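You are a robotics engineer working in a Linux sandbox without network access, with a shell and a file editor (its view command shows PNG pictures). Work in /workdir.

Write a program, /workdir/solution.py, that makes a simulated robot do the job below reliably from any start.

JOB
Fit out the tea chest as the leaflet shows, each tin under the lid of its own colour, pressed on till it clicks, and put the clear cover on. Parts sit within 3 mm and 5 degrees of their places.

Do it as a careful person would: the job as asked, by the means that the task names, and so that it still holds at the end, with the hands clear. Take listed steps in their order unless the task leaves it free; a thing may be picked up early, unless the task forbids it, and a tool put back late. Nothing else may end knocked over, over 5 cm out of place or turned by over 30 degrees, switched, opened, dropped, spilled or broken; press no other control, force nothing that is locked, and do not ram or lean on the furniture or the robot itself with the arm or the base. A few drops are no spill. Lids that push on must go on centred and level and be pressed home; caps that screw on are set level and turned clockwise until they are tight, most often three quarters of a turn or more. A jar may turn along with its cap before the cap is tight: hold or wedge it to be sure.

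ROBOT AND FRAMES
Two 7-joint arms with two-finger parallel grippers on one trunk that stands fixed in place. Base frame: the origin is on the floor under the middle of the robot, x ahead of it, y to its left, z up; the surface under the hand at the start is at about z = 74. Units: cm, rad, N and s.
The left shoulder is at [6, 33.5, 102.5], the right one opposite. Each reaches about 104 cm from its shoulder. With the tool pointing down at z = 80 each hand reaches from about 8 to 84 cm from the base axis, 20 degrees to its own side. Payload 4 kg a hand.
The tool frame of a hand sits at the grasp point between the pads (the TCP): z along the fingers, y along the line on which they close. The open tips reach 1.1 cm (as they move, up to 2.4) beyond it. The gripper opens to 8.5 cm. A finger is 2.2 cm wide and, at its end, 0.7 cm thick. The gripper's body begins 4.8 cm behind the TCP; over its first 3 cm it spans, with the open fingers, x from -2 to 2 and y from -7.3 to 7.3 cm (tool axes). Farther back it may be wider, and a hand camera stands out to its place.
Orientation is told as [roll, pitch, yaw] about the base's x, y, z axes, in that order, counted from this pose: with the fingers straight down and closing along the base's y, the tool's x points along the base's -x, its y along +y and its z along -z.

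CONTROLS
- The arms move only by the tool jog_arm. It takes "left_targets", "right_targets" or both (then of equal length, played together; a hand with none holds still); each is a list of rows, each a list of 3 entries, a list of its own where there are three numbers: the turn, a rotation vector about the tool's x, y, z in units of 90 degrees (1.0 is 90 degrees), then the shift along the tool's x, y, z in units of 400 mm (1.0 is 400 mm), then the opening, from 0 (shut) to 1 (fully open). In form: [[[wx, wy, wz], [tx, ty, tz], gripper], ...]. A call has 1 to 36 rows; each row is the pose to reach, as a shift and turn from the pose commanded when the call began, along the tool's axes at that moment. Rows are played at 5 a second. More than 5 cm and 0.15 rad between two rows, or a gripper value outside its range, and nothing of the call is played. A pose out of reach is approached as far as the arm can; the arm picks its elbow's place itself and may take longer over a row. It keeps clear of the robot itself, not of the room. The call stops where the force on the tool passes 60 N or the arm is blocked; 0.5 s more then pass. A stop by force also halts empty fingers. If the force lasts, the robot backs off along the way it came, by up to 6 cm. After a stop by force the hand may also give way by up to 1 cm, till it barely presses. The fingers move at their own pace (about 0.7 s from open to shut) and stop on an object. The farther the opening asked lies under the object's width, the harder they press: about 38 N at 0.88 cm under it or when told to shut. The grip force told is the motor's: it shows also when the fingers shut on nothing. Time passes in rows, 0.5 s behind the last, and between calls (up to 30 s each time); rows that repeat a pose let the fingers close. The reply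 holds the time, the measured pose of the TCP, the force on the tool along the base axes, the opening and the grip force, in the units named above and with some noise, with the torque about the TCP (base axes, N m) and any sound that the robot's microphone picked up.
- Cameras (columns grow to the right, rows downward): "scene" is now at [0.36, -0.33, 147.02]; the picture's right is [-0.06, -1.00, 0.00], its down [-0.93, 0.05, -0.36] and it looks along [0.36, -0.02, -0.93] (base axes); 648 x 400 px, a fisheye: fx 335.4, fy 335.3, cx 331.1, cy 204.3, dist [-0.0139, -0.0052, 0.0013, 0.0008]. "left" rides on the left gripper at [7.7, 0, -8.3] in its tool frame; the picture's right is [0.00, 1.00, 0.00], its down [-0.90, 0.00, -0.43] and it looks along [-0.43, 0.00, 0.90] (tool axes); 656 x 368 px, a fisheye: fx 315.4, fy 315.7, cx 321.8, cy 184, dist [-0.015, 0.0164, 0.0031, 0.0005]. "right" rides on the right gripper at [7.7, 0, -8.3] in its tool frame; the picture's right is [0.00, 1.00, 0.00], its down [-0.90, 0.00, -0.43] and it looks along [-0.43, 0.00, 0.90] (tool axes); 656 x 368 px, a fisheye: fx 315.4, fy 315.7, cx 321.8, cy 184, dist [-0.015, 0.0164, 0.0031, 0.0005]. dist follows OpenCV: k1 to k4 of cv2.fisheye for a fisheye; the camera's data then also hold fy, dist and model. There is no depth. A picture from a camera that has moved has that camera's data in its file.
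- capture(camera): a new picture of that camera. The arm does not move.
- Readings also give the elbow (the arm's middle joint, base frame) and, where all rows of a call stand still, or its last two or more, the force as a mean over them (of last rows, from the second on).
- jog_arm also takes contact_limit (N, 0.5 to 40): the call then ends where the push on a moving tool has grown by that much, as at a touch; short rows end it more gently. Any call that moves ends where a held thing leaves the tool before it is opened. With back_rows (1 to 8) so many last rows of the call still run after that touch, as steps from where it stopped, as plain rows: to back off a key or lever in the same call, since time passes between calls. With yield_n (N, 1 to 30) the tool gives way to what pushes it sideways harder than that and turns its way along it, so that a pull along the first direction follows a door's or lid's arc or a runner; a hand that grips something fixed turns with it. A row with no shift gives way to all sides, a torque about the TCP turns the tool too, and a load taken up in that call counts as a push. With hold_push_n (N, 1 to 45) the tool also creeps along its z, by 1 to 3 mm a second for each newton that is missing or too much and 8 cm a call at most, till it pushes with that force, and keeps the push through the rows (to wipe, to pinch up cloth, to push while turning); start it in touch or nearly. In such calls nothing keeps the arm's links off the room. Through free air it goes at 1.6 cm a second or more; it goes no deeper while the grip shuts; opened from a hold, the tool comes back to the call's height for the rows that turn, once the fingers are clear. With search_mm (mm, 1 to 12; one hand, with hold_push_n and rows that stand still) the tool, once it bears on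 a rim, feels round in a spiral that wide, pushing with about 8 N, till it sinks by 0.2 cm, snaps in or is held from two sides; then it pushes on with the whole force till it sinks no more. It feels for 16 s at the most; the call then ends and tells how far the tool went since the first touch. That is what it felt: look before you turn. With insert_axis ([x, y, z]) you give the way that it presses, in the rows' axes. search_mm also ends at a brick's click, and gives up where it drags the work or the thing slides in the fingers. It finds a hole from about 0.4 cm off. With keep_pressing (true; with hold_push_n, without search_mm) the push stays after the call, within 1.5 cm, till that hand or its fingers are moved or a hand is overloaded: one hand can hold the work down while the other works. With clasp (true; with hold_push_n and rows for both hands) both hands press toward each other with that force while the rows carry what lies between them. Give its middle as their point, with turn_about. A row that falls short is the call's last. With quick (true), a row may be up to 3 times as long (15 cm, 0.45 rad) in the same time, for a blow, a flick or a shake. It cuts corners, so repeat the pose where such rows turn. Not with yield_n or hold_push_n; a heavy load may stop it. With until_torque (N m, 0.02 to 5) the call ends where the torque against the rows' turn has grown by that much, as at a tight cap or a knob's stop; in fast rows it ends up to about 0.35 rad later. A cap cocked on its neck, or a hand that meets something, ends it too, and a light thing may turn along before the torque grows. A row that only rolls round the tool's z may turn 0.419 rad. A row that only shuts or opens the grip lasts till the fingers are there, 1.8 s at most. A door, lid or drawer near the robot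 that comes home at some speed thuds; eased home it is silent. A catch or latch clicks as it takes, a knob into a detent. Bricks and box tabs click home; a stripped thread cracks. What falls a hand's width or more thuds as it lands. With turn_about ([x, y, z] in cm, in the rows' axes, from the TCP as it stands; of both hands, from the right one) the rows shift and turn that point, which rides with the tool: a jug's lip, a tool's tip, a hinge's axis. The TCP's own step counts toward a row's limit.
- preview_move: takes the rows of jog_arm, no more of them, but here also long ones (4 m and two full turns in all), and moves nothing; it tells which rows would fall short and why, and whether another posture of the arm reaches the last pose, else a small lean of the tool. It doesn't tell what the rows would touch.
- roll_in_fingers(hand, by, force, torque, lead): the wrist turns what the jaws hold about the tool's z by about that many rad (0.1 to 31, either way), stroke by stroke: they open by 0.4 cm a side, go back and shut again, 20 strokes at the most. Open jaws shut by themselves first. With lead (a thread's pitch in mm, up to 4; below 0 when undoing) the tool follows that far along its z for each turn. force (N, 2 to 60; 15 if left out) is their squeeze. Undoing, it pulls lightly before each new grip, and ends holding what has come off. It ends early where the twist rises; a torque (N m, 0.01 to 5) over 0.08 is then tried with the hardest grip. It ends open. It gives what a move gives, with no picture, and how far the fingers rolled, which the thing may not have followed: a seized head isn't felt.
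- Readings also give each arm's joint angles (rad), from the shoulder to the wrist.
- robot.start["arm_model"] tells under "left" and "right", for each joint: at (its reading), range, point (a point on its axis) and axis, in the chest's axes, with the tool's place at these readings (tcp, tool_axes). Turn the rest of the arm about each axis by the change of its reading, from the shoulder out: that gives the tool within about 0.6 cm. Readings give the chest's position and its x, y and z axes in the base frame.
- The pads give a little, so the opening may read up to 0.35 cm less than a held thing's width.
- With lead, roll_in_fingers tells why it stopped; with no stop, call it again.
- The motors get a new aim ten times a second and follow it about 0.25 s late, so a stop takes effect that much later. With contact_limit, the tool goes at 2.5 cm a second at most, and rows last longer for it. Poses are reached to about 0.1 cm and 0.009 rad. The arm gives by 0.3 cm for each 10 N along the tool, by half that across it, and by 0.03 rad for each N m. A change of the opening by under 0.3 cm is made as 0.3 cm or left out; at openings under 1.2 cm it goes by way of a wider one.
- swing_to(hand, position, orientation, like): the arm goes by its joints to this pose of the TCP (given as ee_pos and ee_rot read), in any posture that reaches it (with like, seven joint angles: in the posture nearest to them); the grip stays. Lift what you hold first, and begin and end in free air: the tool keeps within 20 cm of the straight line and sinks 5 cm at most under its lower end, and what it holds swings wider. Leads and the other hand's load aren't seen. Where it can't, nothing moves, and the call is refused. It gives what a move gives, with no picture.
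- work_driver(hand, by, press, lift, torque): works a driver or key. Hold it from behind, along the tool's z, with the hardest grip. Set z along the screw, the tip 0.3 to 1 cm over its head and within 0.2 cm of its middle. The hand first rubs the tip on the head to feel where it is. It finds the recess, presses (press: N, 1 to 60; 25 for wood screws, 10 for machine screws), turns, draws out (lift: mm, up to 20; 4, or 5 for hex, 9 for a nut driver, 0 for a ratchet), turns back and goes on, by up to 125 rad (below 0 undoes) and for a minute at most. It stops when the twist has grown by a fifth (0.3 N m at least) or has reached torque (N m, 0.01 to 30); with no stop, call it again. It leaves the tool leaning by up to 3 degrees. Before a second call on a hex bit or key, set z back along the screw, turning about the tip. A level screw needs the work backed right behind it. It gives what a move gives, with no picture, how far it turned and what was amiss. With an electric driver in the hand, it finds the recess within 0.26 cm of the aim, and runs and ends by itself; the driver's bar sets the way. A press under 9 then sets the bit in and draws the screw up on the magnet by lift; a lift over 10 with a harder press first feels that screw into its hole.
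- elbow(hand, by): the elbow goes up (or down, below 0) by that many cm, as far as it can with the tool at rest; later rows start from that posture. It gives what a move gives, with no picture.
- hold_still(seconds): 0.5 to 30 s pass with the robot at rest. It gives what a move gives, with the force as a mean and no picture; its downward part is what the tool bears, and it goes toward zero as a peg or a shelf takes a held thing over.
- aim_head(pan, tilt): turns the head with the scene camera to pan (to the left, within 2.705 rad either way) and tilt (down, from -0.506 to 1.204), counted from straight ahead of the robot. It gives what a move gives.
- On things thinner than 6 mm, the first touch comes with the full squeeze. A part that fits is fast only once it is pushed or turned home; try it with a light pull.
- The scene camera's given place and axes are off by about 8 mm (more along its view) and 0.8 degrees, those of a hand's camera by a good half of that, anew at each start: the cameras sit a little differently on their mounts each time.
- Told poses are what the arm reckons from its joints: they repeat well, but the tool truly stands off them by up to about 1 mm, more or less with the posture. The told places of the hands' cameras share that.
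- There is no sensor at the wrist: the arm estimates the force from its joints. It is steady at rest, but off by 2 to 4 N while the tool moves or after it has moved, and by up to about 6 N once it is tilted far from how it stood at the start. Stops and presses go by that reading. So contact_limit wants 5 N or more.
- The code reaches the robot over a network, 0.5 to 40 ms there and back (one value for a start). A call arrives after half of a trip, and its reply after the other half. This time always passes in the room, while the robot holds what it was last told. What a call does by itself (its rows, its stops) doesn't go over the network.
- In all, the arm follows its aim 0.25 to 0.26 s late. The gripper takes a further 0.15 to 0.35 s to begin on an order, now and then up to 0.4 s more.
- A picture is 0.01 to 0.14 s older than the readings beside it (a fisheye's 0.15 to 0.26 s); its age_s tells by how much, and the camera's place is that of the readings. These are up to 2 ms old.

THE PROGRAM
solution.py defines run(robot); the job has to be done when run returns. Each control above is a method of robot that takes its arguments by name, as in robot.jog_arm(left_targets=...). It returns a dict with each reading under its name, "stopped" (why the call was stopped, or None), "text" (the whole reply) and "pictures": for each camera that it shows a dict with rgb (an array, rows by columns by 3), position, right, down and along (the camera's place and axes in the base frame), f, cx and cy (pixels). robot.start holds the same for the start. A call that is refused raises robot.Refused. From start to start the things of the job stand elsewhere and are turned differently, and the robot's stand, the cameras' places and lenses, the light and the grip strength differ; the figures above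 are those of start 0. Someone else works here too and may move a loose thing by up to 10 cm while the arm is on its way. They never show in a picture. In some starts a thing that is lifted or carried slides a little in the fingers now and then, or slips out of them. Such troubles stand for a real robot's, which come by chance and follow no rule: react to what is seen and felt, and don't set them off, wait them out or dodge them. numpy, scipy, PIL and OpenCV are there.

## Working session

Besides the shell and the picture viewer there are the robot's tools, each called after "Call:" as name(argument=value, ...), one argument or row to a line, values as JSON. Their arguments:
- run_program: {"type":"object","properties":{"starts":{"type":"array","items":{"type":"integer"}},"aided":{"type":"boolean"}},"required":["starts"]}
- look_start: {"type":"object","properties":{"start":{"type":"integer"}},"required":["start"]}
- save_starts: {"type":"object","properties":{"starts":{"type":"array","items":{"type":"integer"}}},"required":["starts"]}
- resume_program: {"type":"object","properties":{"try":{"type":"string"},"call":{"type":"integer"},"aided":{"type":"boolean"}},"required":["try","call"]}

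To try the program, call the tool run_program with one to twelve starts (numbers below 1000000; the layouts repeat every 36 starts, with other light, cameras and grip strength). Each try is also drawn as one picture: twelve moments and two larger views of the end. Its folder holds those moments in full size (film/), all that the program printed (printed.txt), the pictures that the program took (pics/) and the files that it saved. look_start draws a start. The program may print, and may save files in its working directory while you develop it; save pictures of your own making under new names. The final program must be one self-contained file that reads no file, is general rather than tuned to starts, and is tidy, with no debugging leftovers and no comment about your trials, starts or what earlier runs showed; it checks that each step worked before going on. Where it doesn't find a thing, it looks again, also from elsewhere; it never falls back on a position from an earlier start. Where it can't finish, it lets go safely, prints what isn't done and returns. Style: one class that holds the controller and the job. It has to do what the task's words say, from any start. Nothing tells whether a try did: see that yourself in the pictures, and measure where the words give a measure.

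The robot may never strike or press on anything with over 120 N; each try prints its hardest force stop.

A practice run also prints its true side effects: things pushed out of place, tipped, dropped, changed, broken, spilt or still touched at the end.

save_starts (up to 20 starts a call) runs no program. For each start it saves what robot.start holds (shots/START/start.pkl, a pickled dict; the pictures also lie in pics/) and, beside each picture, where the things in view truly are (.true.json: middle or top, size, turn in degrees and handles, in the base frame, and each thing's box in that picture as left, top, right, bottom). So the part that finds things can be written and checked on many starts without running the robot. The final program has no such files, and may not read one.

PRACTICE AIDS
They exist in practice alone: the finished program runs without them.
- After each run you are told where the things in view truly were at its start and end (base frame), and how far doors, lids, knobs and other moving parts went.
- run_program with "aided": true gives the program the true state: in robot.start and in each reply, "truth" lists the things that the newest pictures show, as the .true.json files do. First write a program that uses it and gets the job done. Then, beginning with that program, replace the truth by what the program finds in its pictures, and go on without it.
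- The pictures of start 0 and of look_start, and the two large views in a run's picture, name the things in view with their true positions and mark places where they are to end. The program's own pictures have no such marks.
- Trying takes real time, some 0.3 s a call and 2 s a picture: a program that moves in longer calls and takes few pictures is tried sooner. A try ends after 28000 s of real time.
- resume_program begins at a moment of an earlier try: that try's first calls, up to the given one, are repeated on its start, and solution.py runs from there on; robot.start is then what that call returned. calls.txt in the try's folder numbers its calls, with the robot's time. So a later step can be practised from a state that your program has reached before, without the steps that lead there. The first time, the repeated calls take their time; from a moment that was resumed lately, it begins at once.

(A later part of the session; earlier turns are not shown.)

Call:
run_program(
  starts=[0],
  aided=true,
)

```text
start 0: the program ran to its end; ended at 27 s after 28 calls; force stops 0; side effects: none; picture: runs/003_start0/film.png
truly, at the start (base frame, cm): tea chest middle [50.7, 1.6, 76.1], turned -79.0 degrees; short divider middle [61.6, 26.9, 77.5], turned -91.0 degrees; short divider middle [64.6, 26.8, 77.5], turned -91.0 degrees; short divider middle [67.6, 26.8, 77.5], turned -91.0 degrees; long divider middle [70.6, 26.7, 77.5], turned -91.0 degrees; red tea tin middle [56.4, 53.4, 76.6], turned -93.0 degrees; green tea tin middle [30.5, 16.1, 76.6], turned 10.0 degrees; yellow tea tin middle [28.3, 40.9, 76.6], turned 19.0 degrees; blue tea tin middle [50.2, 34.6, 76.6], turned -108.0 degrees; white tea tin middle [54.9, 22.3, 76.6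], turned 67.0 degrees; purple tea tin middle [56.4, 44.7, 76.6], turned 112.0 degrees; tea scoop middle [69.8, 6.8, 75.1], turned -161.0 degrees; clear chest cover middle [79.7, -35.8, 77.0], turned 78.0 degrees; red tin lid middle [45.9, -39.9, 74.6], turned -133.0 degrees; green tin lid middle [62.5, -49.6, 74.6], turned 58.0 degrees; yellow tin lid middle [41.2, -23.0, 74.6], turned 61.0 degrees
truly, at the end (base frame, cm): tea chest middle [50.7, 1.6, 76.1], turned -79.0 degrees; short divider middle [61.6, 26.9, 77.5], turned -91.0 degrees; short divider middle [64.6, 26.8, 77.5], turned -91.0 degrees; short divider middle [67.6, 26.8, 77.5], turned -91.0 degrees; long divider middle [70.6, 26.7, 77.5], turned -91.0 degrees; red tea tin middle [56.4, 53.4, 76.6], turned -93.0 degrees; green tea tin middle [30.5, 16.1, 76.6], turned 10.0 degrees; yellow tea tin middle [28.3, 40.9, 76.6], turned 19.0 degrees; blue tea tin middle [50.2, 34.6, 76.6], turned -108.0 degrees; white tea tin middle [54.9, 22.3, 76.6], turned 67.0 degrees; purple tea tin middle [56.4, 44.7, 76.6], turned 112.0 degrees; tea scoop middle [69.8, 6.8, 75.1], turned -161.0 degrees; clear chest cover middle [79.7, -35.8, 77.0], turned 78.0 degrees; red tin lid middle [45.9, -39.9, 74.6], turned -133.0 degrees; green tin lid middle [62.5, -49.6, 74.6], turned 58.0 degrees; yellow tin lid middle [41.2, -23.0, 74.6], turned 61.0 degrees
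, 'tilt': 0, 'foot_top_z': [74.0, 75.3]}, {'name': 'yellow tin lid', 'centre': [41.2, -23.0, 74.6], 'size': [5.5, 5.5, 1.3], 'yaw': 61.0, 'tilt': 0, 'foot_top_z': [74.0, 75.3]}]
right [ 62. -15. 100.] -> [61.98, -14.99, 100.0] [-0.003, -0.593, 0.0] F [1.1, 0.5, 1.1] w 8.52 None []
time_s: 1.7
left_ee_pos: [48.38, 24.72, 105.92]
left_ee_rot: [0.0, 0.0, 0.0]
left_wrist_force: [0.7, -0.5, 0.2]
left_wrist_torque: [0.09, 0.14, -0.01]
left_width: 8.52
left_finger_force: 0.0
left_joint angles: [-0.073, 0.323, -0.372, 1.45, 0.117, 1.391, 2.84]
left_elbow: [19.1, 34.49, 142.5]
right_ee_pos: [61.98, -14.99, 100.0]
right_ee_rot: [-0.003, -0.593, 0.0]
right_wrist_force: [1.1, 0.5, 1.1]
right_wrist_torque: [0.02, 0.12, -0.11]
right_width: 8.52
right_finger_force: 0.1
right_joint angles: [0.063, 0.436, -0.529, 1.707, 0.845, 0.672, 2.07]
right_elbow: [23.51, -32.49, 140.8]
right joints allow a turn about the tool's z of: [6.283, -1.222]
chest position: [-0.02, -0.02, 102.48]
chest axes: [[1.0, 0.0, 0.0], [0.0, 1.0, 0.0], [0.0, 0.0, 1.0]]
head pan, tilt: [-0.056, 1.201]
right [66. -2. 96.] -> [66.03, -1.99, 96.09] [0.007, -0.707, -0.005] F [2.5, -0.4, 1.0] w 8.52 None []
right [78.4 -9.  96. ] -> [78.39, -9.05, 96.03] [-0.007, -0.702, 0.004] F [0.3, 0.7, 1.3] w 8.52 None []
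right [78.4  6.  96. ] -> [78.44, 6.03, 96.0] [-0.004, -0.7, 0.0] F [1.2, -0.1, 0.8] w 8.52 None []
right [76.  6. 90.] -> [75.91, 6.01, 90.02] [0.009, -0.7, 0.004] F [2.3, -1.3, 0.8] w 8.52 None []
right [76. -9. 90.] -> [75.97, -9.01, 90.03] [0.0, -0.696, -0.005] F [2.6, 0.4, -0.5] w 8.52 None []
right [ 60. -10. 100.] -> [59.95, -9.97, 99.96] [-0.004, -0.003, 0.002] F [0.5, 0.8, -0.6] w 8.52 None []
right [54.  2. 92.] -> [53.99, 2.05, 92.07] [-0.003, 0.44, -0.002] F [-0.4, -1.4, -1.2] w 8.52 None []
right [50.  2. 86.] -> [50.09, 2.0, 85.92] [0.0, -0.003, -0.002] F [0.2, 0.0, -0.7] w 8.52 None []
right [72.  3. 86.] -> [68.69, 2.81, 86.01] [0.007, -0.002, 0.0] F [-0.8, 0.3, -0.4] w 8.52 None []
right [ 72. -36.  92.] -> [71.96, -35.97, 91.93] [0.003, 0.0, 0.004] F [0.5, 1.0, 0.0] w 8.52 None []
right [ 45. -40.  84.] -> [44.97, -39.97, 84.06] [-0.002, -0.003, -0.007] F [-1.5, 1.3, 0.5] w 8.52 None []
left [64. 27. 88.] -> [64.0, 27.02, 88.1] [0.0, 0.0, 0.0] F [-0.7, -0.5, 0.4] w 8.52 None []
left [58. 27. 88.] -> [58.02, 26.93, 87.9] [-0.004, -0.398, 0.005] F [0.0, 0.2, 0.0] w 8.52 None []
left [50. 35. 88.] -> [50.04, 35.06, 88.04] [-0.002, -0.005, -0.005] F [-0.6, -1.1, 0.1] w 8.52 None []
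taken
```

```bash
cd /workdir; ls runs/003_start0 runs/003_start0/*/; cat runs/003_start0/calls.txt | head -20; python3 - <<'E'
import cv2,numpy as np
d='/workdir/runs/003_start0/'
import glob,os
f=lambda n: cv2.imread(glob.glob(d+'**/'+n+'.png',recursive=True)[0])
r=lambda n: cv2.resize(f(n)[::-1,::-1],None,fx=1.5,fy=1.5,interpolation=cv2.INTER_CUBIC)
cv2.imwrite('dev/a.png',np.vstack([np.hstack([r('leaf_1'),r('leaf_0')]),np.hstack([r('leaf_2'),r('leaf_3')])]))
cv2.imwrite('dev/b.png',cv2.resize(f('leaf_all')[::-1,::-1],None,fx=2.5,fy=2.5,interpolation=cv2.INTER_CUBIC))
E
```

```text
runs/003_start0:
calls.txt
chest_low.pkl
chest_low.png
chest_top.pkl
chest_top.png
cover.pkl
cover.png
film
film.png
leaf_0.pkl
leaf_0.png
leaf_1.pkl
leaf_1.png
leaf_2.pkl
leaf_2.png
leaf_3.pkl
leaf_3.png
leaf_all.pkl
leaf_all.png
lid.pkl
lid.png
pics
printed.txt
rack.pkl
rack.png
rack2.pkl
rack2.png
scoop.pkl
scoop.png
solution.py
tin.pkl
tin.png

runs/003_start0/film/:
00_0s.png
01_0s.png
02_6s.png
03_6s.png
04_12s.png
05_12s.png
06_19s.png
07_19s.png
08_26s.png
09_26s.png
10_27s.png
11_27s.png

runs/003_start0/pics/:
000_left.json
000_left.png
000_right.json
000_right.png
000_scene.json
000_scene.png
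003_right.json
003_right.png
005_right.json
005_right.png
008_right.json
008_right.png
010_right.json
010_right.png
012_right.json
012_right.png
016_right.json
016_right.png
018_right.json
018_right.png
020_right.json
020_right.png
023_right.json
023_right.png
025_right.json
025_right.png
027_left.json
027_left.png
030_left.json
030_left.png
032_left.json
032_left.png
1 1.7 s jog_arm
2 3.3 s jog_arm
3 3.3 s capture
4 4.8 s jog_arm
5 4.8 s capture
6 6.2 s jog_arm
7 6.2 s capture
8 7.2 s jog_arm
9 7.2 s capture
10 8.8 s jog_arm
11 8.8 s capture
12 10.4 s jog_arm
13 11.8 s jog_arm
14 11.9 s capture
15 13.4 s jog_arm
16 13.4 s capture
17 15.8 s jog_arm
18 15.8 s capture
19 18.6 s jog_arm
20 18.7 s capture
```

View /workdir/dev/a.png

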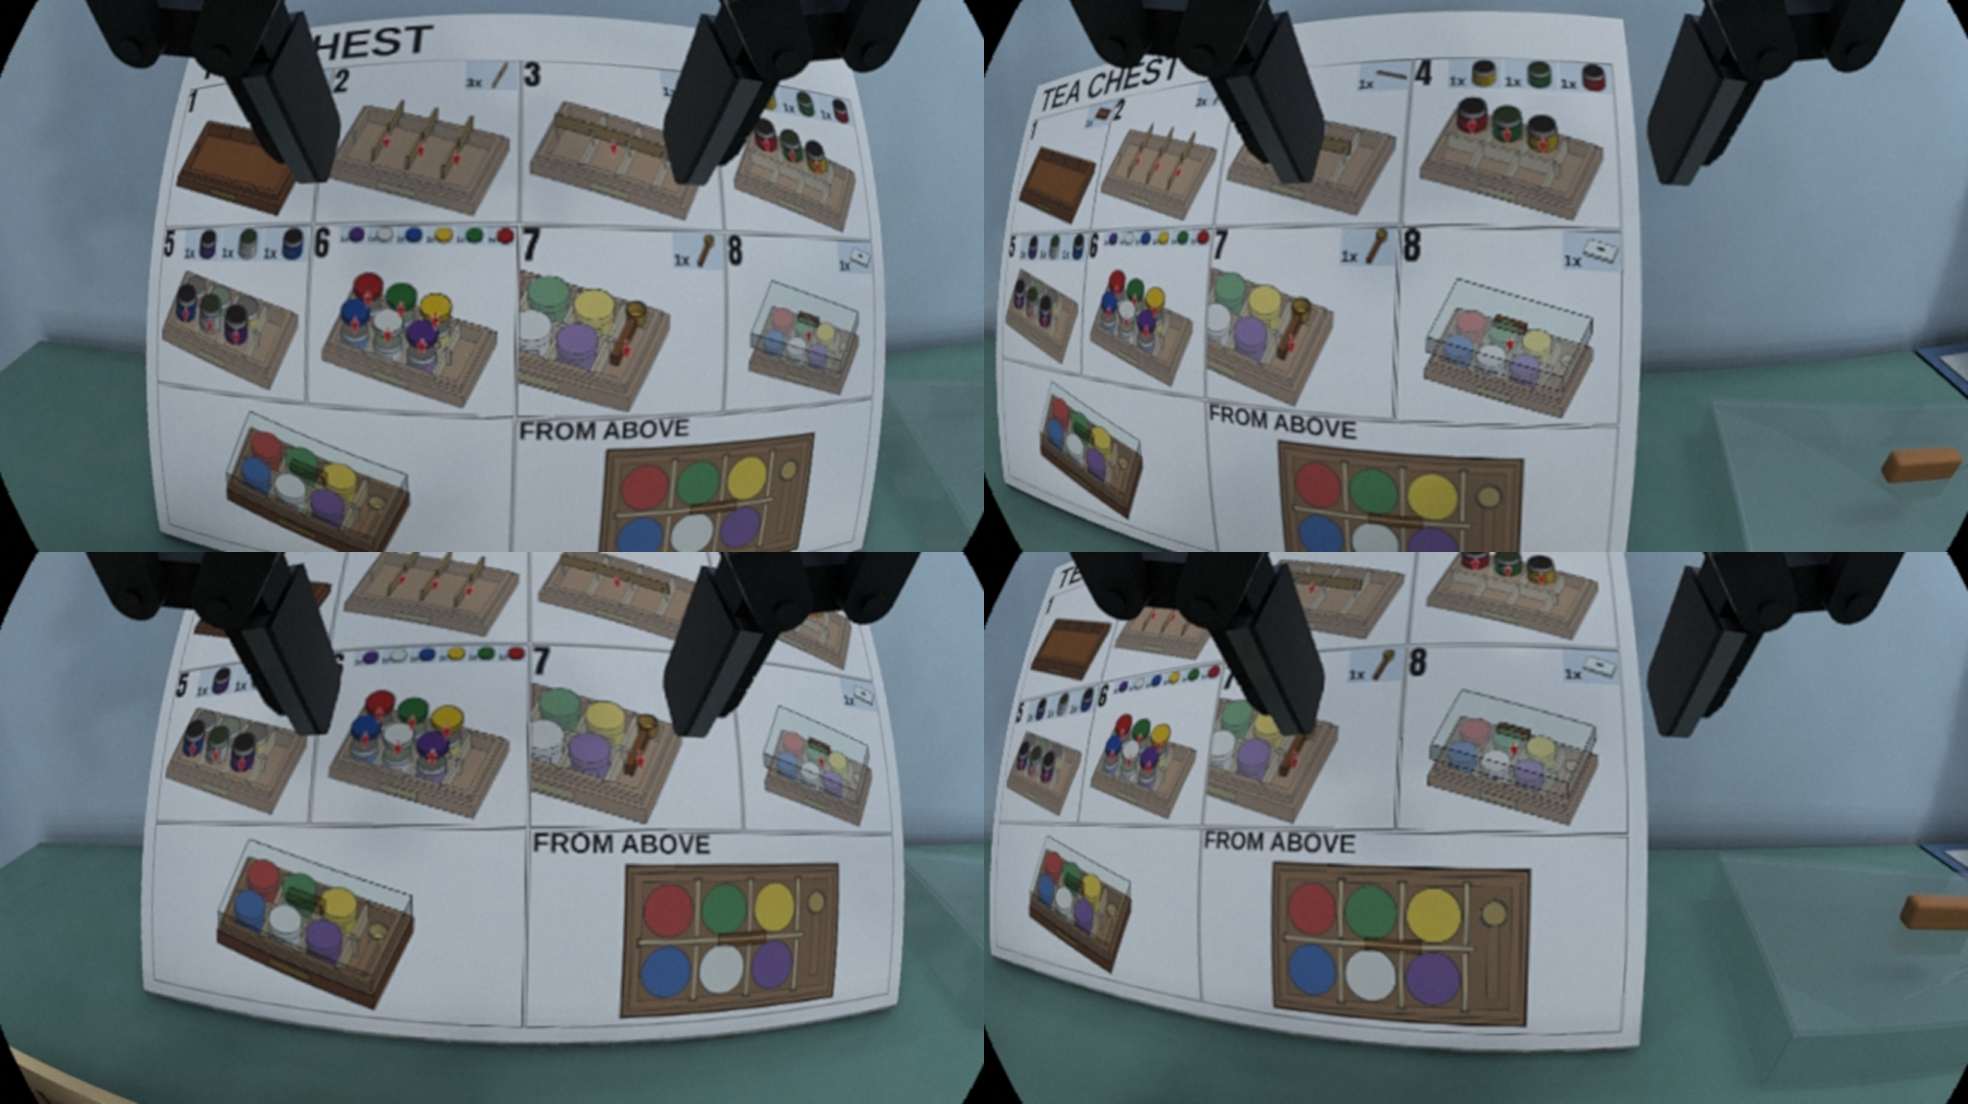

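View /workdir/dev/b.png

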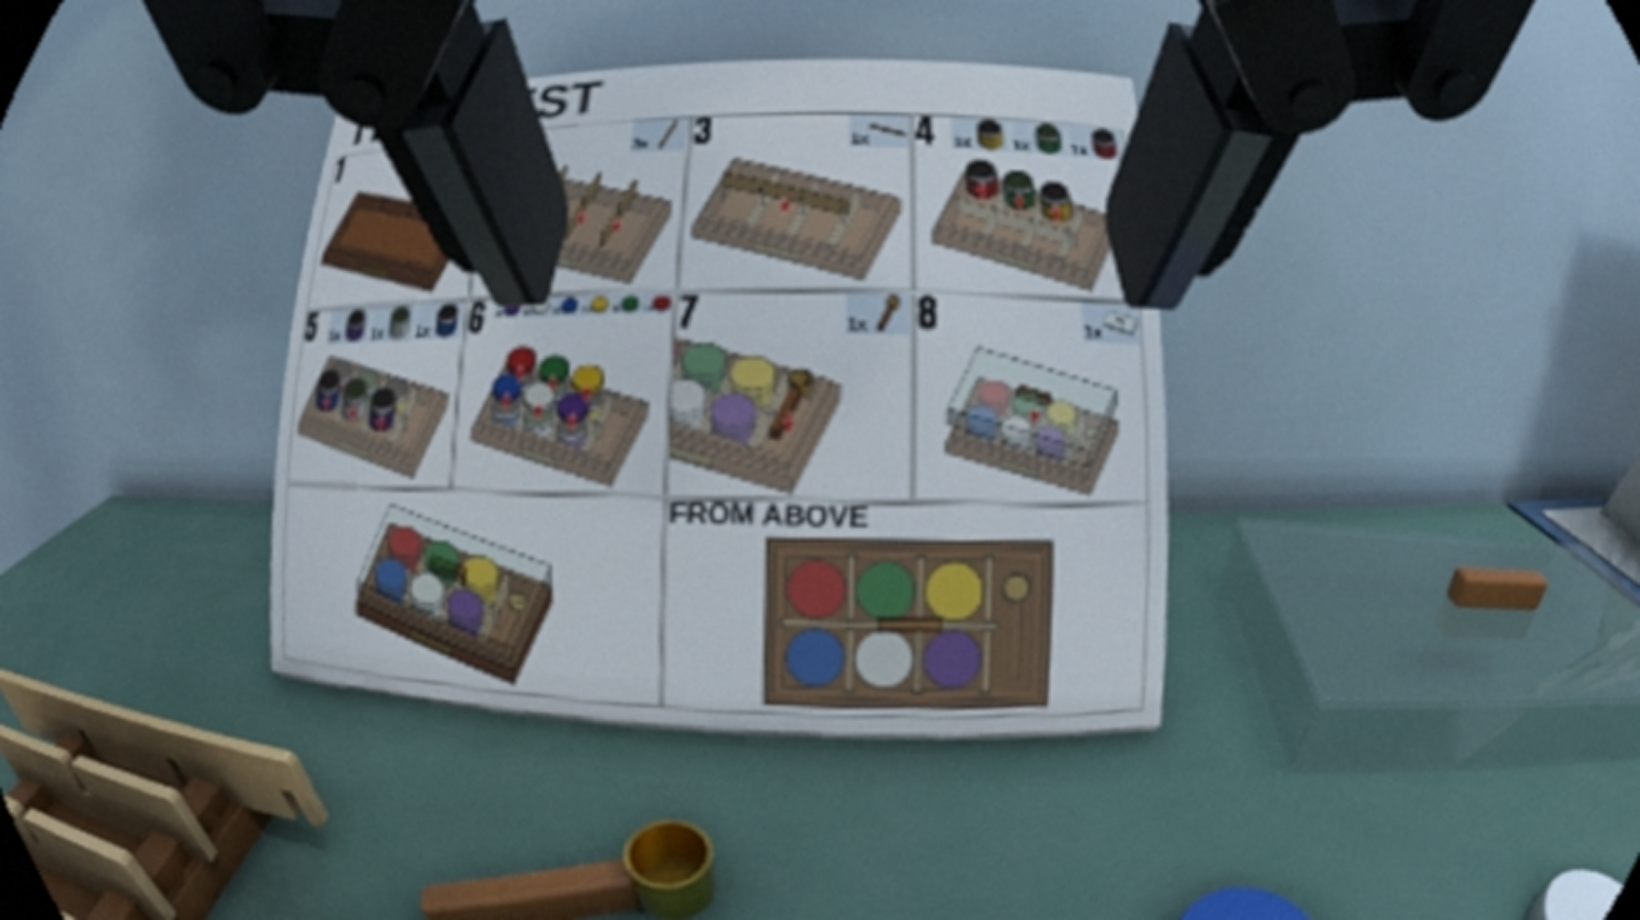

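```bash
cd /workdir; python3 - <<'E'
import cv2,numpy as np
d='/workdir/runs/003_start0/'
f=lambda n: cv2.imread(d+n+'.png')
r=lambda n: cv2.resize(f(n)[::-1,::-1],None,fx=1.5,fy=1.5,interpolation=cv2.INTER_CUBIC)
cv2.imwrite('dev/a.png',np.vstack([np.hstack([r('chest_top'),r('chest_low')]),np.hstack([r('scoop'),r('cover')])]))
cv2.imwrite('dev/b.png',np.vstack([np.hstack([r('rack'),r('rack2')]),np.hstack([r('lid'),r('tin')])]))
E
```

```text
(no output)
```

View /workdir/dev/a.png

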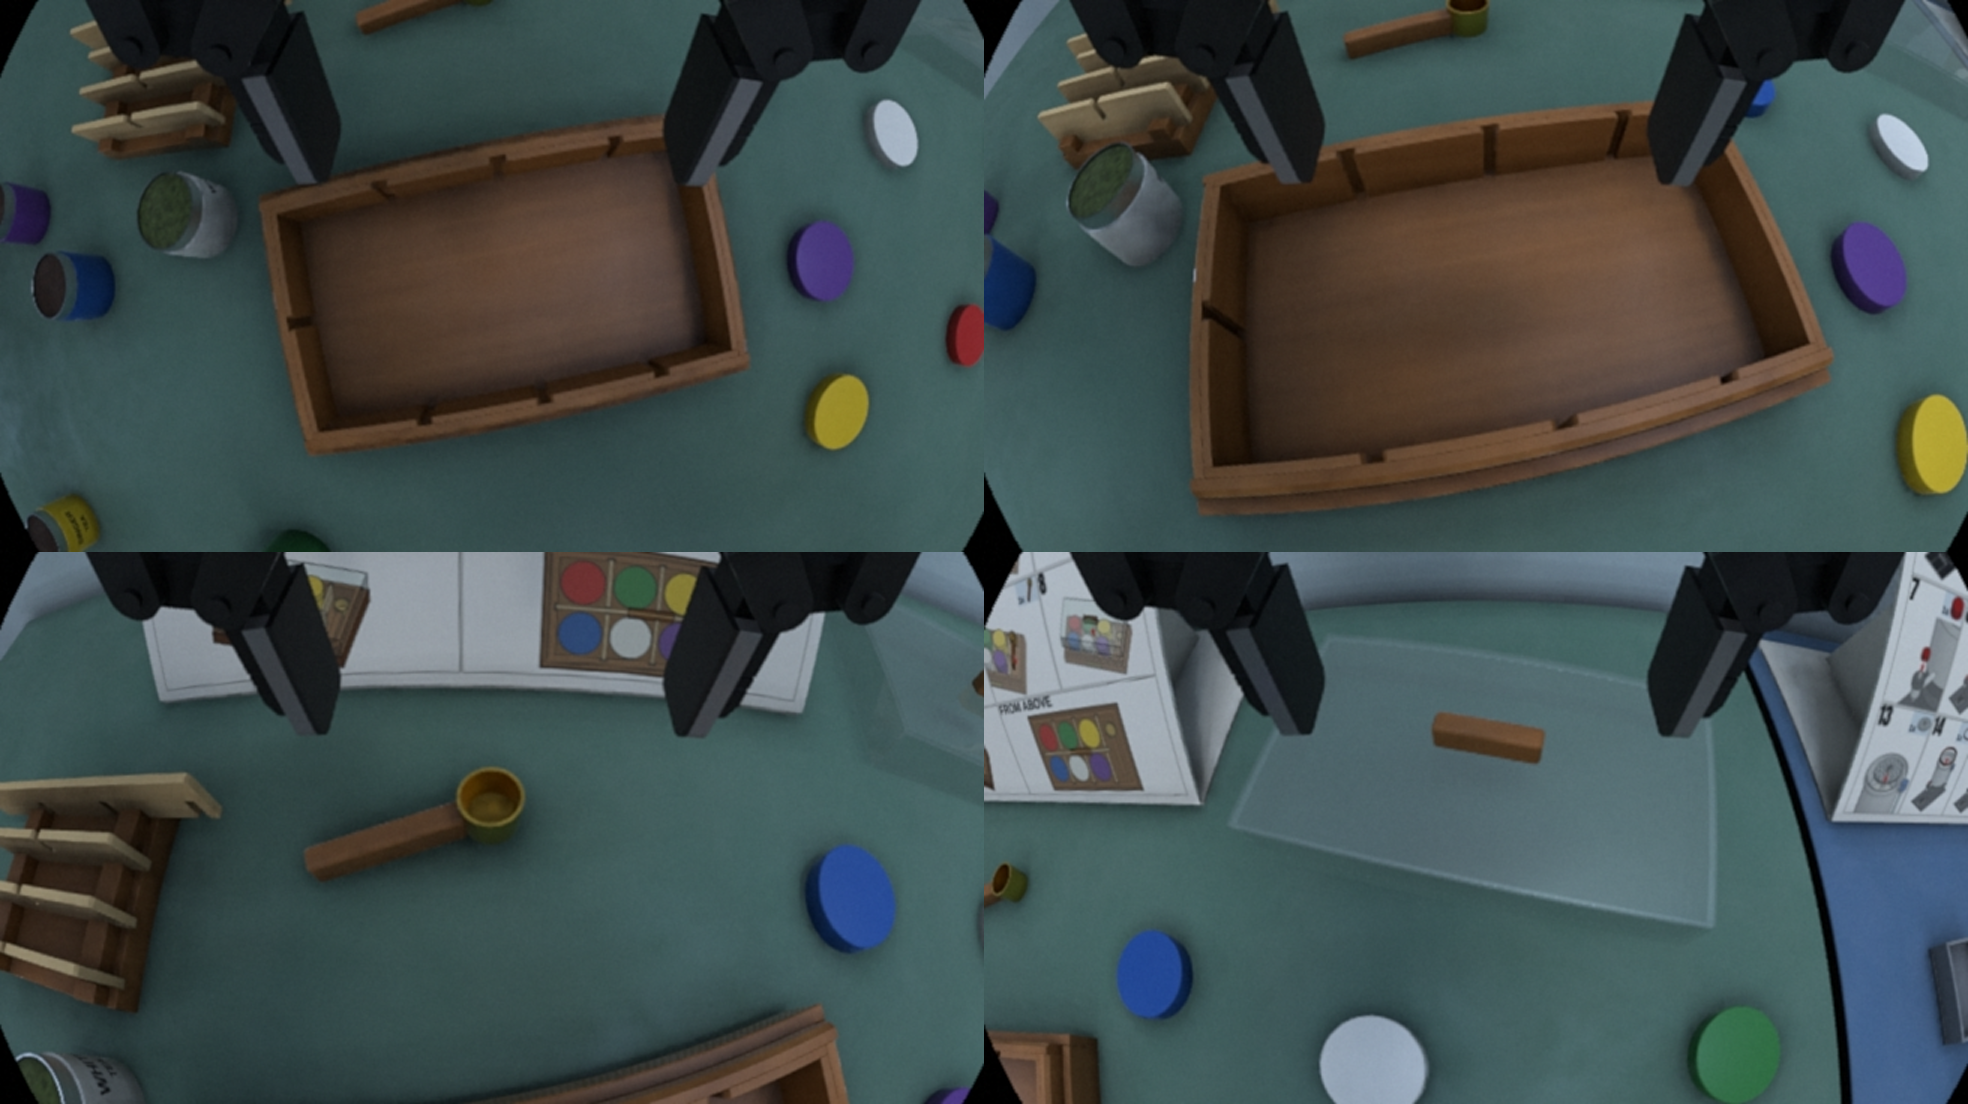

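View /workdir/dev/b.png

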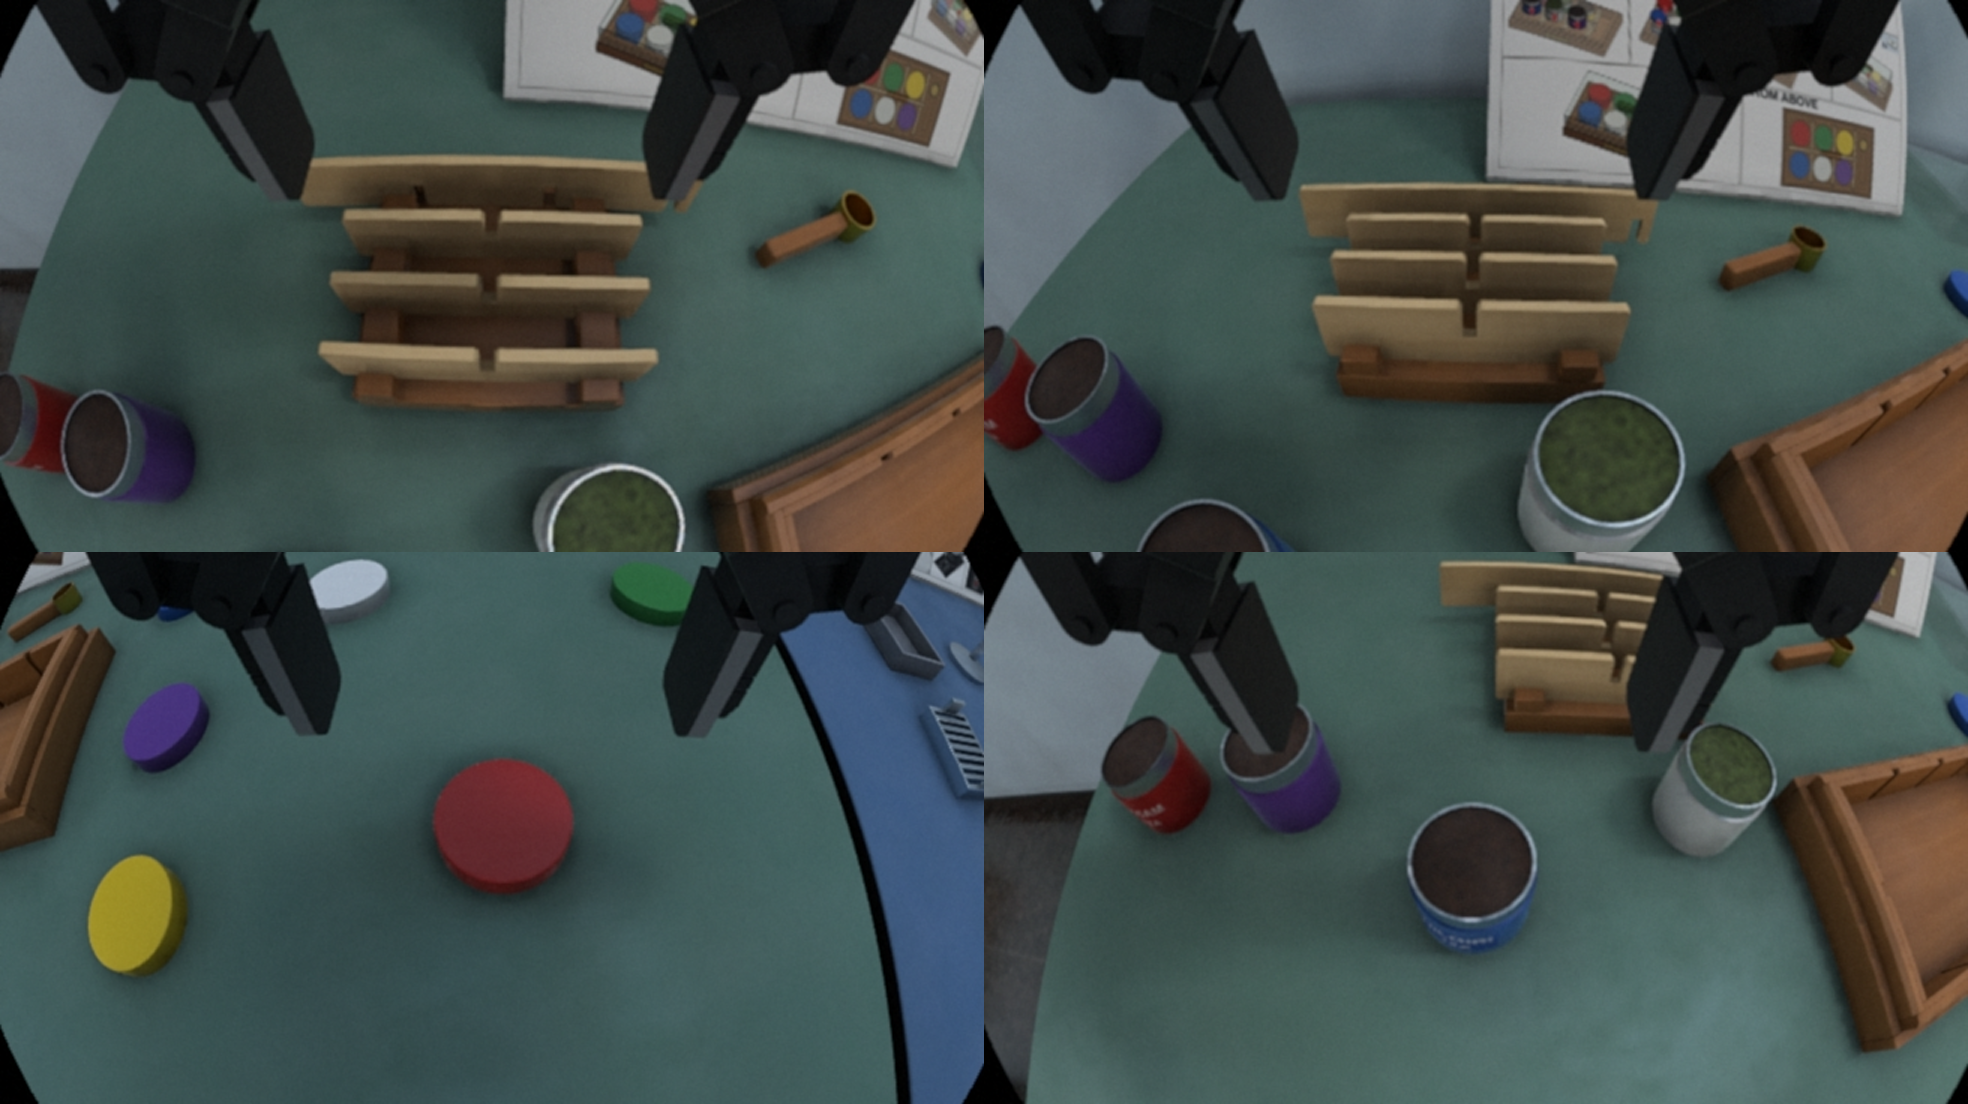

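View /workdir/runs/003_start0/film.png

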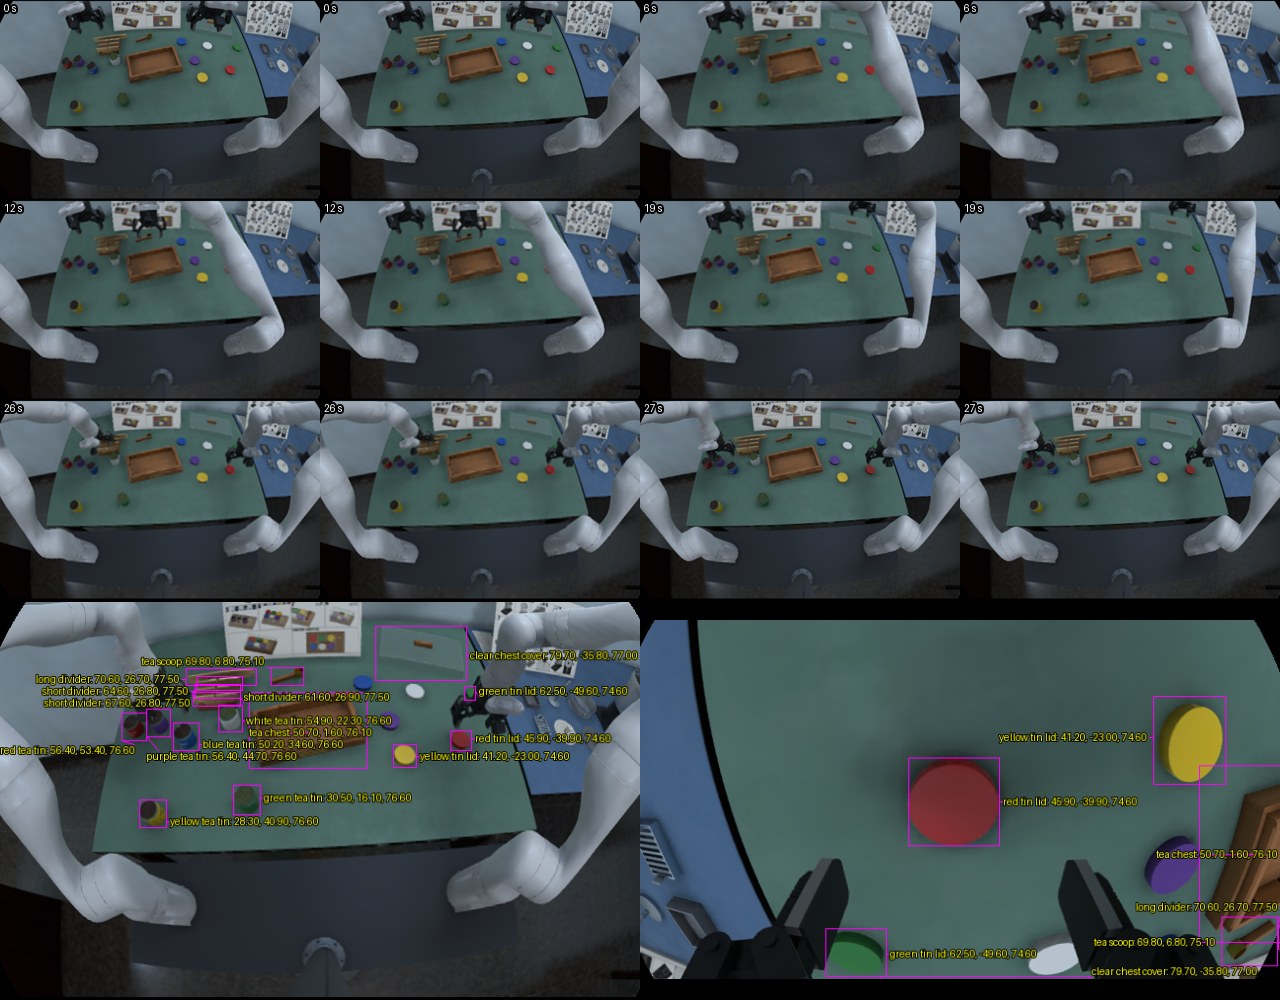

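```bash
cd /workdir; python3 - <<'E'
import pickle
d=pickle.load(open('runs/003_start0/chest_top.pkl','rb'))
print({k:v for k,v in d['pic'].items() if k!='rgb'})
print([k for k in d['read']])
print([t['name'] for t in d['read']['truth']])
for n in ['lid','cover','scoop']:
    d=pickle.load(open(f'runs/003_start0/{n}.pkl','rb'))
    print([t['name'] for t in d['read']['truth']])
print(d['read']['text'])
E
```

```text
{'position': array([ 50.56,   2.15, 102.77]), 'right': array([-0.    ,  1.    , -0.0045]), 'down': array([1.    , 0.    , 0.0051]), 'along': array([ 0.0051, -0.0045, -1.    ]), 'f': 315.4, 'cx': 321.8, 'cy': 184.0, 'fy': 315.7, 'dist': array([-0.015 ,  0.0164,  0.0031,  0.0005]), 'model': 'fisheye', 'age_s': 0.25}
['stopped', 'text', 'taken', 'truth']
['tea chest', 'short divider', 'short divider', 'short divider', 'long divider', 'red tea tin', 'green tea tin', 'yellow tea tin', 'blue tea tin', 'white tea tin', 'purple tea tin', 'tea scoop', 'clear chest cover', 'red tin lid', 'green tin lid', 'yellow tin lid']
['tea chest', 'short divider', 'short divider', 'short divider', 'long divider', 'red tea tin', 'green tea tin', 'yellow tea tin', 'blue tea tin', 'white tea tin', 'purple tea tin', 'tea scoop', 'clear chest cover', 'red tin lid', 'green tin lid', 'yellow tin lid']
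['tea chest', 'short divider', 'short divider', 'short divider', 'long divider', 'red tea tin', 'green tea tin', 'yellow tea tin', 'blue tea tin', 'white tea tin', 'purple tea tin', 'tea scoop', 'clear chest cover', 'red tin lid', 'green tin lid', 'yellow tin lid']
['tea chest', 'short divider', 'short divider', 'short divider', 'long divider', 'red tea tin', 'green tea tin', 'yellow tea tin', 'blue tea tin', 'white tea tin', 'purple tea tin', 'tea scoop', 'clear chest cover', 'red tin lid', 'green tin lid', 'yellow tin lid']
taken
```

```bash
cd /workdir; python3 - <<'E'
import json,pickle
for i in range(12):
    T=json.load(open(f'/workdir/shots/{i}/pics/000_scene.true.json'))['things']
    d=pickle.load(open(f'shots/{i}/start.pkl','rb'))
    p=d['pictures']['left']
    print(i,T[0]['foot_top_z'],d['chest position'],d['left_ee_pos'],d['right_ee_pos'],d['left_ee_rot'],p['f'],p['cx'],p['cy'],p['dist'],d['pictures']['right']['f'],d['pictures']['scene']['f'],p['rgb'].shape)
E
cat > dev/base.py <<'E'
import numpy as np, cv2, pickle, time
from scipy.spatial.transform import Rotation as Rot
R0=np.diag([-1.,1,-1])
def rot(yaw=0,pitch=0,roll=0): return Rot.from_euler('xyz',[roll,pitch,yaw]).as_matrix()@R0
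CAM=np.array([7.7,0,-8.3]); ALONG=np.array([-0.43,0,0.903])
class B:
    def __init__(s,robot):
        s.r=robot; s.last=dict(robot.start); s.g={'left':1.,'right':1.}; s.n=0
        s.cmd={h:s.pose(h) for h in s.g}
    def pose(s,h):
        return np.array(s.last[h+'_ee_pos'],float), Rot.from_euler('xyz',s.last[h+'_ee_rot']).as_matrix()@R0
    def move(s,h,p=None,R=None,g=None,step=4.0,hold=0,**kw):
        p0,Ra=s.cmd[h]; p=np.array(p0 if p is None else p,float)
        if R is None: R=Ra
        if g is not None: s.g[h]=g
        w=Rot.from_matrix(Ra.T@R).as_rotvec(); t=Ra.T@(p-p0)
        n=int(max(1,np.ceil(np.linalg.norm(t)/step),np.ceil(np.linalg.norm(w)/0.14)))
        rows=[[list(w*k/n/(np.pi/2)),list(t*k/n/40),s.g[h]] for k in range(1,n+1)]
        rows+= [rows[-1]]*hold
        s.last=s.r.jog_arm(**{h+'_targets':rows},**kw)
        pm,Rm=s.pose(h); ep=pm-p; er=Rot.from_matrix(Rm@R.T).as_rotvec()
        s.cmd[h]=(p,R)
        if s.last['stopped'] or np.linalg.norm(ep)>0.4: s.cmd[h]=(pm,Rm)
        print(h,np.round(p,2),'err',np.round(ep,2),np.round(er,3),'F',s.last[h+'_wrist_force'],'w',s.last[h+'_width'],'q',s.last[h+'_joint angles'],s.last['stopped'])
        return s.last
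    def look(s,h,t,R,d,name=None):
        s.move(h,np.array(t)-R@(CAM+ALONG*d),R)
        if name: s.snap(h,name)
    def snap(s,c,name):
        r=s.r.capture(camera=c)
        pic=r['pictures'][c]
        pickle.dump(dict(pic=pic,hand=c,truth=r.get('truth'),read={k:v for k,v in s.last.items() if k!='pictures'}),open(name+'.pkl','wb'))
        return pic
E
cat dev/base.py > solution.py; cat >> solution.py <<'E'
def run(robot):
    b=B(robot)
    C=[50.7,1.6,77]
    for h,sg in (('right',-1),('left',1)):
        i=0
        for yaw,pitch,d in [(0,0,28),(0,0.44,24),(0.8,0,24),(1.57,0,28),(1.57,0.4,26),(2.3,0,22),(3.14,0,26),(3.14,0.4,22),(3.9,0,24),(4.7,0,28),(3.14,-0.4,24),(1.57,-0.4,28),(0,-0.4,24)]:
            b.look(h,C,rot(sg*yaw,pitch),d,f'chest_{h}_{i:02d}'); i+=1
        if h=='right':
            b.look(h,[46.5,-12.5,77],rot(0,0),17,'corner_a')
            b.look(h,[55,-8,77],rot(0,0),16,'corner_b')
            b.look(h,[46,-13,77],rot(0,-0.6),19,'corner_c')
            b.move(h,[35,-30,95],rot(0,0))
            for g in (1,0.8,0.62,0.4,0.2,0.0):
                b.move(h,g=g,hold=4); b.snap(h,f'fing_{g}')
            for g in (0.0,0.2,0.62,1.0):
                b.move(h,[32,-30,78],g=g,hold=4)
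                r=b.move(h,[32,-30,74.5],step=0.2,contact_limit=6)
                print(r['text'] if g==0 else '')
                b.move(h,[32,-30,79])
            b.move(h,[40,-40,100])
    print(b.r.preview_move(left_targets=[[[0,0,1],[-1.2,0,0],1]])['text'])
    print(b.r.preview_move(left_targets=[[[0,0,0],[0.1,0,0],1]]))
E
```

```text
0 [74.0, 78.2] [-0.02, -0.02, 102.48] [48.38, 24.72, 105.92] [42.31, -17.99, 108.08] [0.0, 0.0, 0.0] 315.4 321.8 184.0 [-0.015   0.0164  0.0031  0.0005] 315.4 335.4 (368, 656, 3)
1 [74.0, 78.2] [0.0, 0.0, 102.47] [48.59, 24.35, 104.13] [48.81, -23.97, 107.33] [0.0, 0.002, 0.002] 315.4 321.8 184.0 [-0.015   0.0164  0.0031  0.0005] 315.4 335.4 (368, 656, 3)
2 [74.0, 78.2] [0.02, -0.0, 102.49] [41.22, 20.28, 108.44] [42.88, -16.54, 105.83] [0.0, 0.002, 0.0] 315.4 321.8 184.0 [-0.015   0.0164  0.0031  0.0005] 315.4 335.4 (368, 656, 3)
3 [74.0, 78.2] [0.0, 0.0, 102.48] [51.11, 29.57, 102.53] [51.16, -18.15, 104.36] [0.0, -0.002, 0.0] 315.4 321.8 184.0 [-0.015   0.0164  0.0031  0.0005] 315.4 335.4 (368, 656, 3)
4 [74.0, 78.2] [0.0, -0.01, 102.48] [50.16, 20.73, 99.8] [49.6, -22.17, 99.81] [0.0, 0.002, 0.002] 315.4 321.8 184.0 [-0.015   0.0164  0.0031  0.0005] 315.4 335.4 (368, 656, 3)
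5 [74.0, 78.2] [0.02, 0.01, 102.48] [49.83, 21.71, 99.31] [49.97, -21.41, 103.49] [0.0, 0.0, 0.002] 315.4 321.8 184.0 [-0.015   0.0164  0.0031  0.0005] 315.4 335.4 (368, 656, 3)
6 [74.0, 78.2] [0.0, 0.01, 102.48] [43.45, 14.98, 104.73] [50.91, -19.0, 103.23] [0.0, 0.0, -0.002] 315.4 321.8 184.0 [-0.015   0.0164  0.0031  0.0005] 315.4 335.4 (368, 656, 3)
7 [74.0, 78.2] [-0.0, 0.01, 102.47] [51.27, 30.72, 104.26] [51.63, -16.97, 102.53] [0.0, 0.0, 0.0] 315.4 321.8 184.0 [-0.015   0.0164  0.0031  0.0005] 315.4 335.4 (368, 656, 3)
8 [74.0, 78.2] [-0.01, -0.01, 102.49] [48.19, 25.19, 104.65] [50.82, -19.22, 99.39] [0.002, 0.0, -0.002] 315.4 321.8 184.0 [-0.015   0.0164  0.0031  0.0005] 315.4 335.4 (368, 656, 3)
9 [74.0, 78.2] [-0.02, 0.01, 102.48] [48.02, 25.4, 99.62] [43.32, -15.51, 108.17] [0.0, 0.0, 0.0] 315.4 321.8 184.0 [-0.015   0.0164  0.0031  0.0005] 315.4 335.4 (368, 656, 3)
10 [74.0, 78.2] [-0.01, 0.0, 102.47] [43.76, 14.19, 105.94] [48.58, -24.35, 102.92] [0.002, -0.002, -0.003] 315.4 321.8 184.0 [-0.015   0.0164  0.0031  0.0005] 315.4 335.4 (368, 656, 3)
11 [74.0, 78.2] [-0.01, -0.01, 102.49] [51.63, 17.02, 98.62] [51.17, -29.35, 103.6] [0.0, 0.0, 0.0] 315.4 321.8 184.0 [-0.015   0.0164  0.0031  0.0005] 315.4 335.4 (368, 656, 3)
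```

Call:
run_program(
  starts=[0],
  aided=true,
)

```text
start 0: the program ran to its end; ended at 98 s after 86 calls; force stops 0; side effects: none; picture: runs/004_start0/film.png
truly, at the start (base frame, cm): tea chest middle [50.7, 1.6, 76.1], turned -79.0 degrees; short divider middle [61.6, 26.9, 77.5], turned -91.0 degrees; short divider middle [64.6, 26.8, 77.5], turned -91.0 degrees; short divider middle [67.6, 26.8, 77.5], turned -91.0 degrees; long divider middle [70.6, 26.7, 77.5], turned -91.0 degrees; red tea tin middle [56.4, 53.4, 76.6], turned -93.0 degrees; green tea tin middle [30.5, 16.1, 76.6], turned 10.0 degrees; yellow tea tin middle [28.3, 40.9, 76.6], turned 19.0 degrees; blue tea tin middle [50.2, 34.6, 76.6], turned -108.0 degrees; white tea tin middle [54.9, 22.3, 76.6], turned 67.0 degrees; purple tea tin middle [56.4, 44.7, 76.6], turned 112.0 degrees; tea scoop middle [69.8, 6.8, 75.1], turned -161.0 degrees; clear chest cover middle [79.7, -35.8, 77.0], turned 78.0 degrees; red tin lid middle [45.9, -39.9, 74.6], turned -133.0 degrees; green tin lid middle [62.5, -49.6, 74.6], turned 58.0 degrees; yellow tin lid middle [41.2, -23.0, 74.6], turned 61.0 degrees
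truly, at the end (base frame, cm): tea chest middle [50.7, 1.6, 76.1], turned -79.0 degrees; short divider middle [61.6, 26.9, 77.5], turned -91.0 degrees; short divider middle [64.6, 26.8, 77.5], turned -91.0 degrees; short divider middle [67.6, 26.8, 77.5], turned -91.0 degrees; long divider middle [70.6, 26.7, 77.5], turned -91.0 degrees; red tea tin middle [56.4, 53.4, 76.6], turned -93.0 degrees; green tea tin middle [30.5, 16.1, 76.6], turned 10.0 degrees; yellow tea tin middle [28.3, 40.9, 76.6], turned 19.0 degrees; blue tea tin middle [50.2, 34.6, 76.6], turned -108.0 degrees; white tea tin middle [54.9, 22.3, 76.6], turned 67.0 degrees; purple tea tin middle [56.4, 44.7, 76.6], turned 112.0 degrees; tea scoop middle [69.8, 6.8, 75.1], turned -161.0 degrees; clear chest cover middle [79.7, -35.8, 77.0], turned 78.0 degrees; red tin lid middle [45.9, -39.9, 74.6], turned -133.0 degrees; green tin lid middle [62.5, -49.6, 74.6], turned 58.0 degrees; yellow tin lid middle [41.2, -23.0, 74.6], turned 61.0 degrees
w 8.52 q [0.517, 0.532, -0.532, 1.929, 0.963, 0.738, 1.454] None
left hand would fall short: row 1 (row 1: joint 7 at its end (1 is at the shoulder); short by 18.8 cm and 0.628 rad; no clear posture reaches the last pose from here)
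{'stopped': None, 'text': 'every row is in reach', 'every row is in reach': '', 'truth': [{'name': 'tea chest', 'centre': [50.7, 1.6, 76.1], 'size': [27.3, 16.1, 4.2], 'yaw': -79.0, 'tilt': 0, 'foot_top_z': [74.0, 78.2]}, {'name': 'short divider', 'centre': [61.6, 26.9, 77.5], 'size': [13.1, 0.5, 3.4], 'yaw': -91.0, 'tilt': 0, 'foot_top_z': [75.8, 79.2]}, {'name': 'short divider', 'centre': [64.6, 26.8, 77.5], 'size': [13.1, 0.5, 3.4], 'yaw': -91.0, 'tilt': 0, 'foot_top_z': [75.8, 79.2]}, {'name': 'short divider', 'centre': [67.6, 26.8, 77.5], 'size': [13.1, 0.5, 3.4], 'yaw': -91.0, 'tilt': 0, 'foot_top_z': [75.8, 79.2]}, {'name': 'long divider', 'centre': [70.6, 26.7, 77.5], 'size': [20.6, 0.5, 3.4], 'yaw': -91.0, 'tilt': 0, 'foot_top_z': [75.8, 79.2]}, {'name': 'red tea tin', 'centre': [56.4, 53.4, 76.6], 'size': [5.2, 5.2, 5.2], 'yaw': -93.0, 'tilt': 0, 'foot_top_z': [74.0, 79.2]}, {'name': 'green tea tin', 'centre': [30.5, 16.1, 76.6], 'size': [5.2, 5.2, 5.2], 'yaw': 10.0, 'tilt': 0, 'foot_top_z': [74.0, 79.2]}, {'name': 'yellow tea tin', 'centre': [28.3, 40.9, 76.6], 'size': [5.2, 5.2, 5.2], 'yaw': 19.0, 'tilt': 0, 'foot_top_z': [74.0, 79.2]}, {'name': 'blue tea tin', 'centre': [50.2, 34.6, 76.6], 'size': [5.2, 5.2, 5.2], 'yaw': -108.0, 'tilt': 0, 'foot_top_z': [74.0, 79.2]}, {'name': 'white tea tin', 'centre': [54.9, 22.3, 76.6], 'size': [5.2, 5.2, 5.2], 'yaw': 67.0, 'tilt': 0, 'foot_top_z': [74.0, 79.2]}, {'name': 'purple tea tin', 'centre': [56.4, 44.7, 76.6], 'size': [5.2, 5.2, 5.2], 'yaw': 112.0, 'tilt': 0, 'foot_top_z': [74.0, 79.2]}, {'name': 'tea scoop', 'centre': [69.8, 6.8, 75.1], 'size': [2.9, 10.0, 2.2], 'yaw': -161.0, 'tilt': 0, 'foot_top_z': [74.0, 76.2]}, {'name': 'clear chest cover', 'centre': [79.7, -35.8, 77.0], 'size': [26.9, 15.7, 6.0], 'yaw': 78.0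, 'tilt': 0, 'foot_top_z': [74.0, 80.0]}, {'name': 'red tin lid', 'centre': [45.9, -39.9, 74.6], 'size': [5.5, 5.5, 1.3], 'yaw': -133.0, 'tilt': 0, 'foot_top_z': [74.0, 75.3]}, {'name': 'green tin lid', 'centre': [62.5, -49.6, 74.6], 'size': [5.5, 5.5, 1.3], 'yaw': 58.0, 'tilt': 0, 'foot_top_z': [74.0, 75.3]}, {'name': 'yellow tin lid', 'centre': [41.2, -23.0, 74.6], 'size': [5.5, 5.5, 1.3], 'yaw': 61.0, 'tilt': 0, 'foot_top_z': [74.0, 75.3]}], 'pictures': {}}
```

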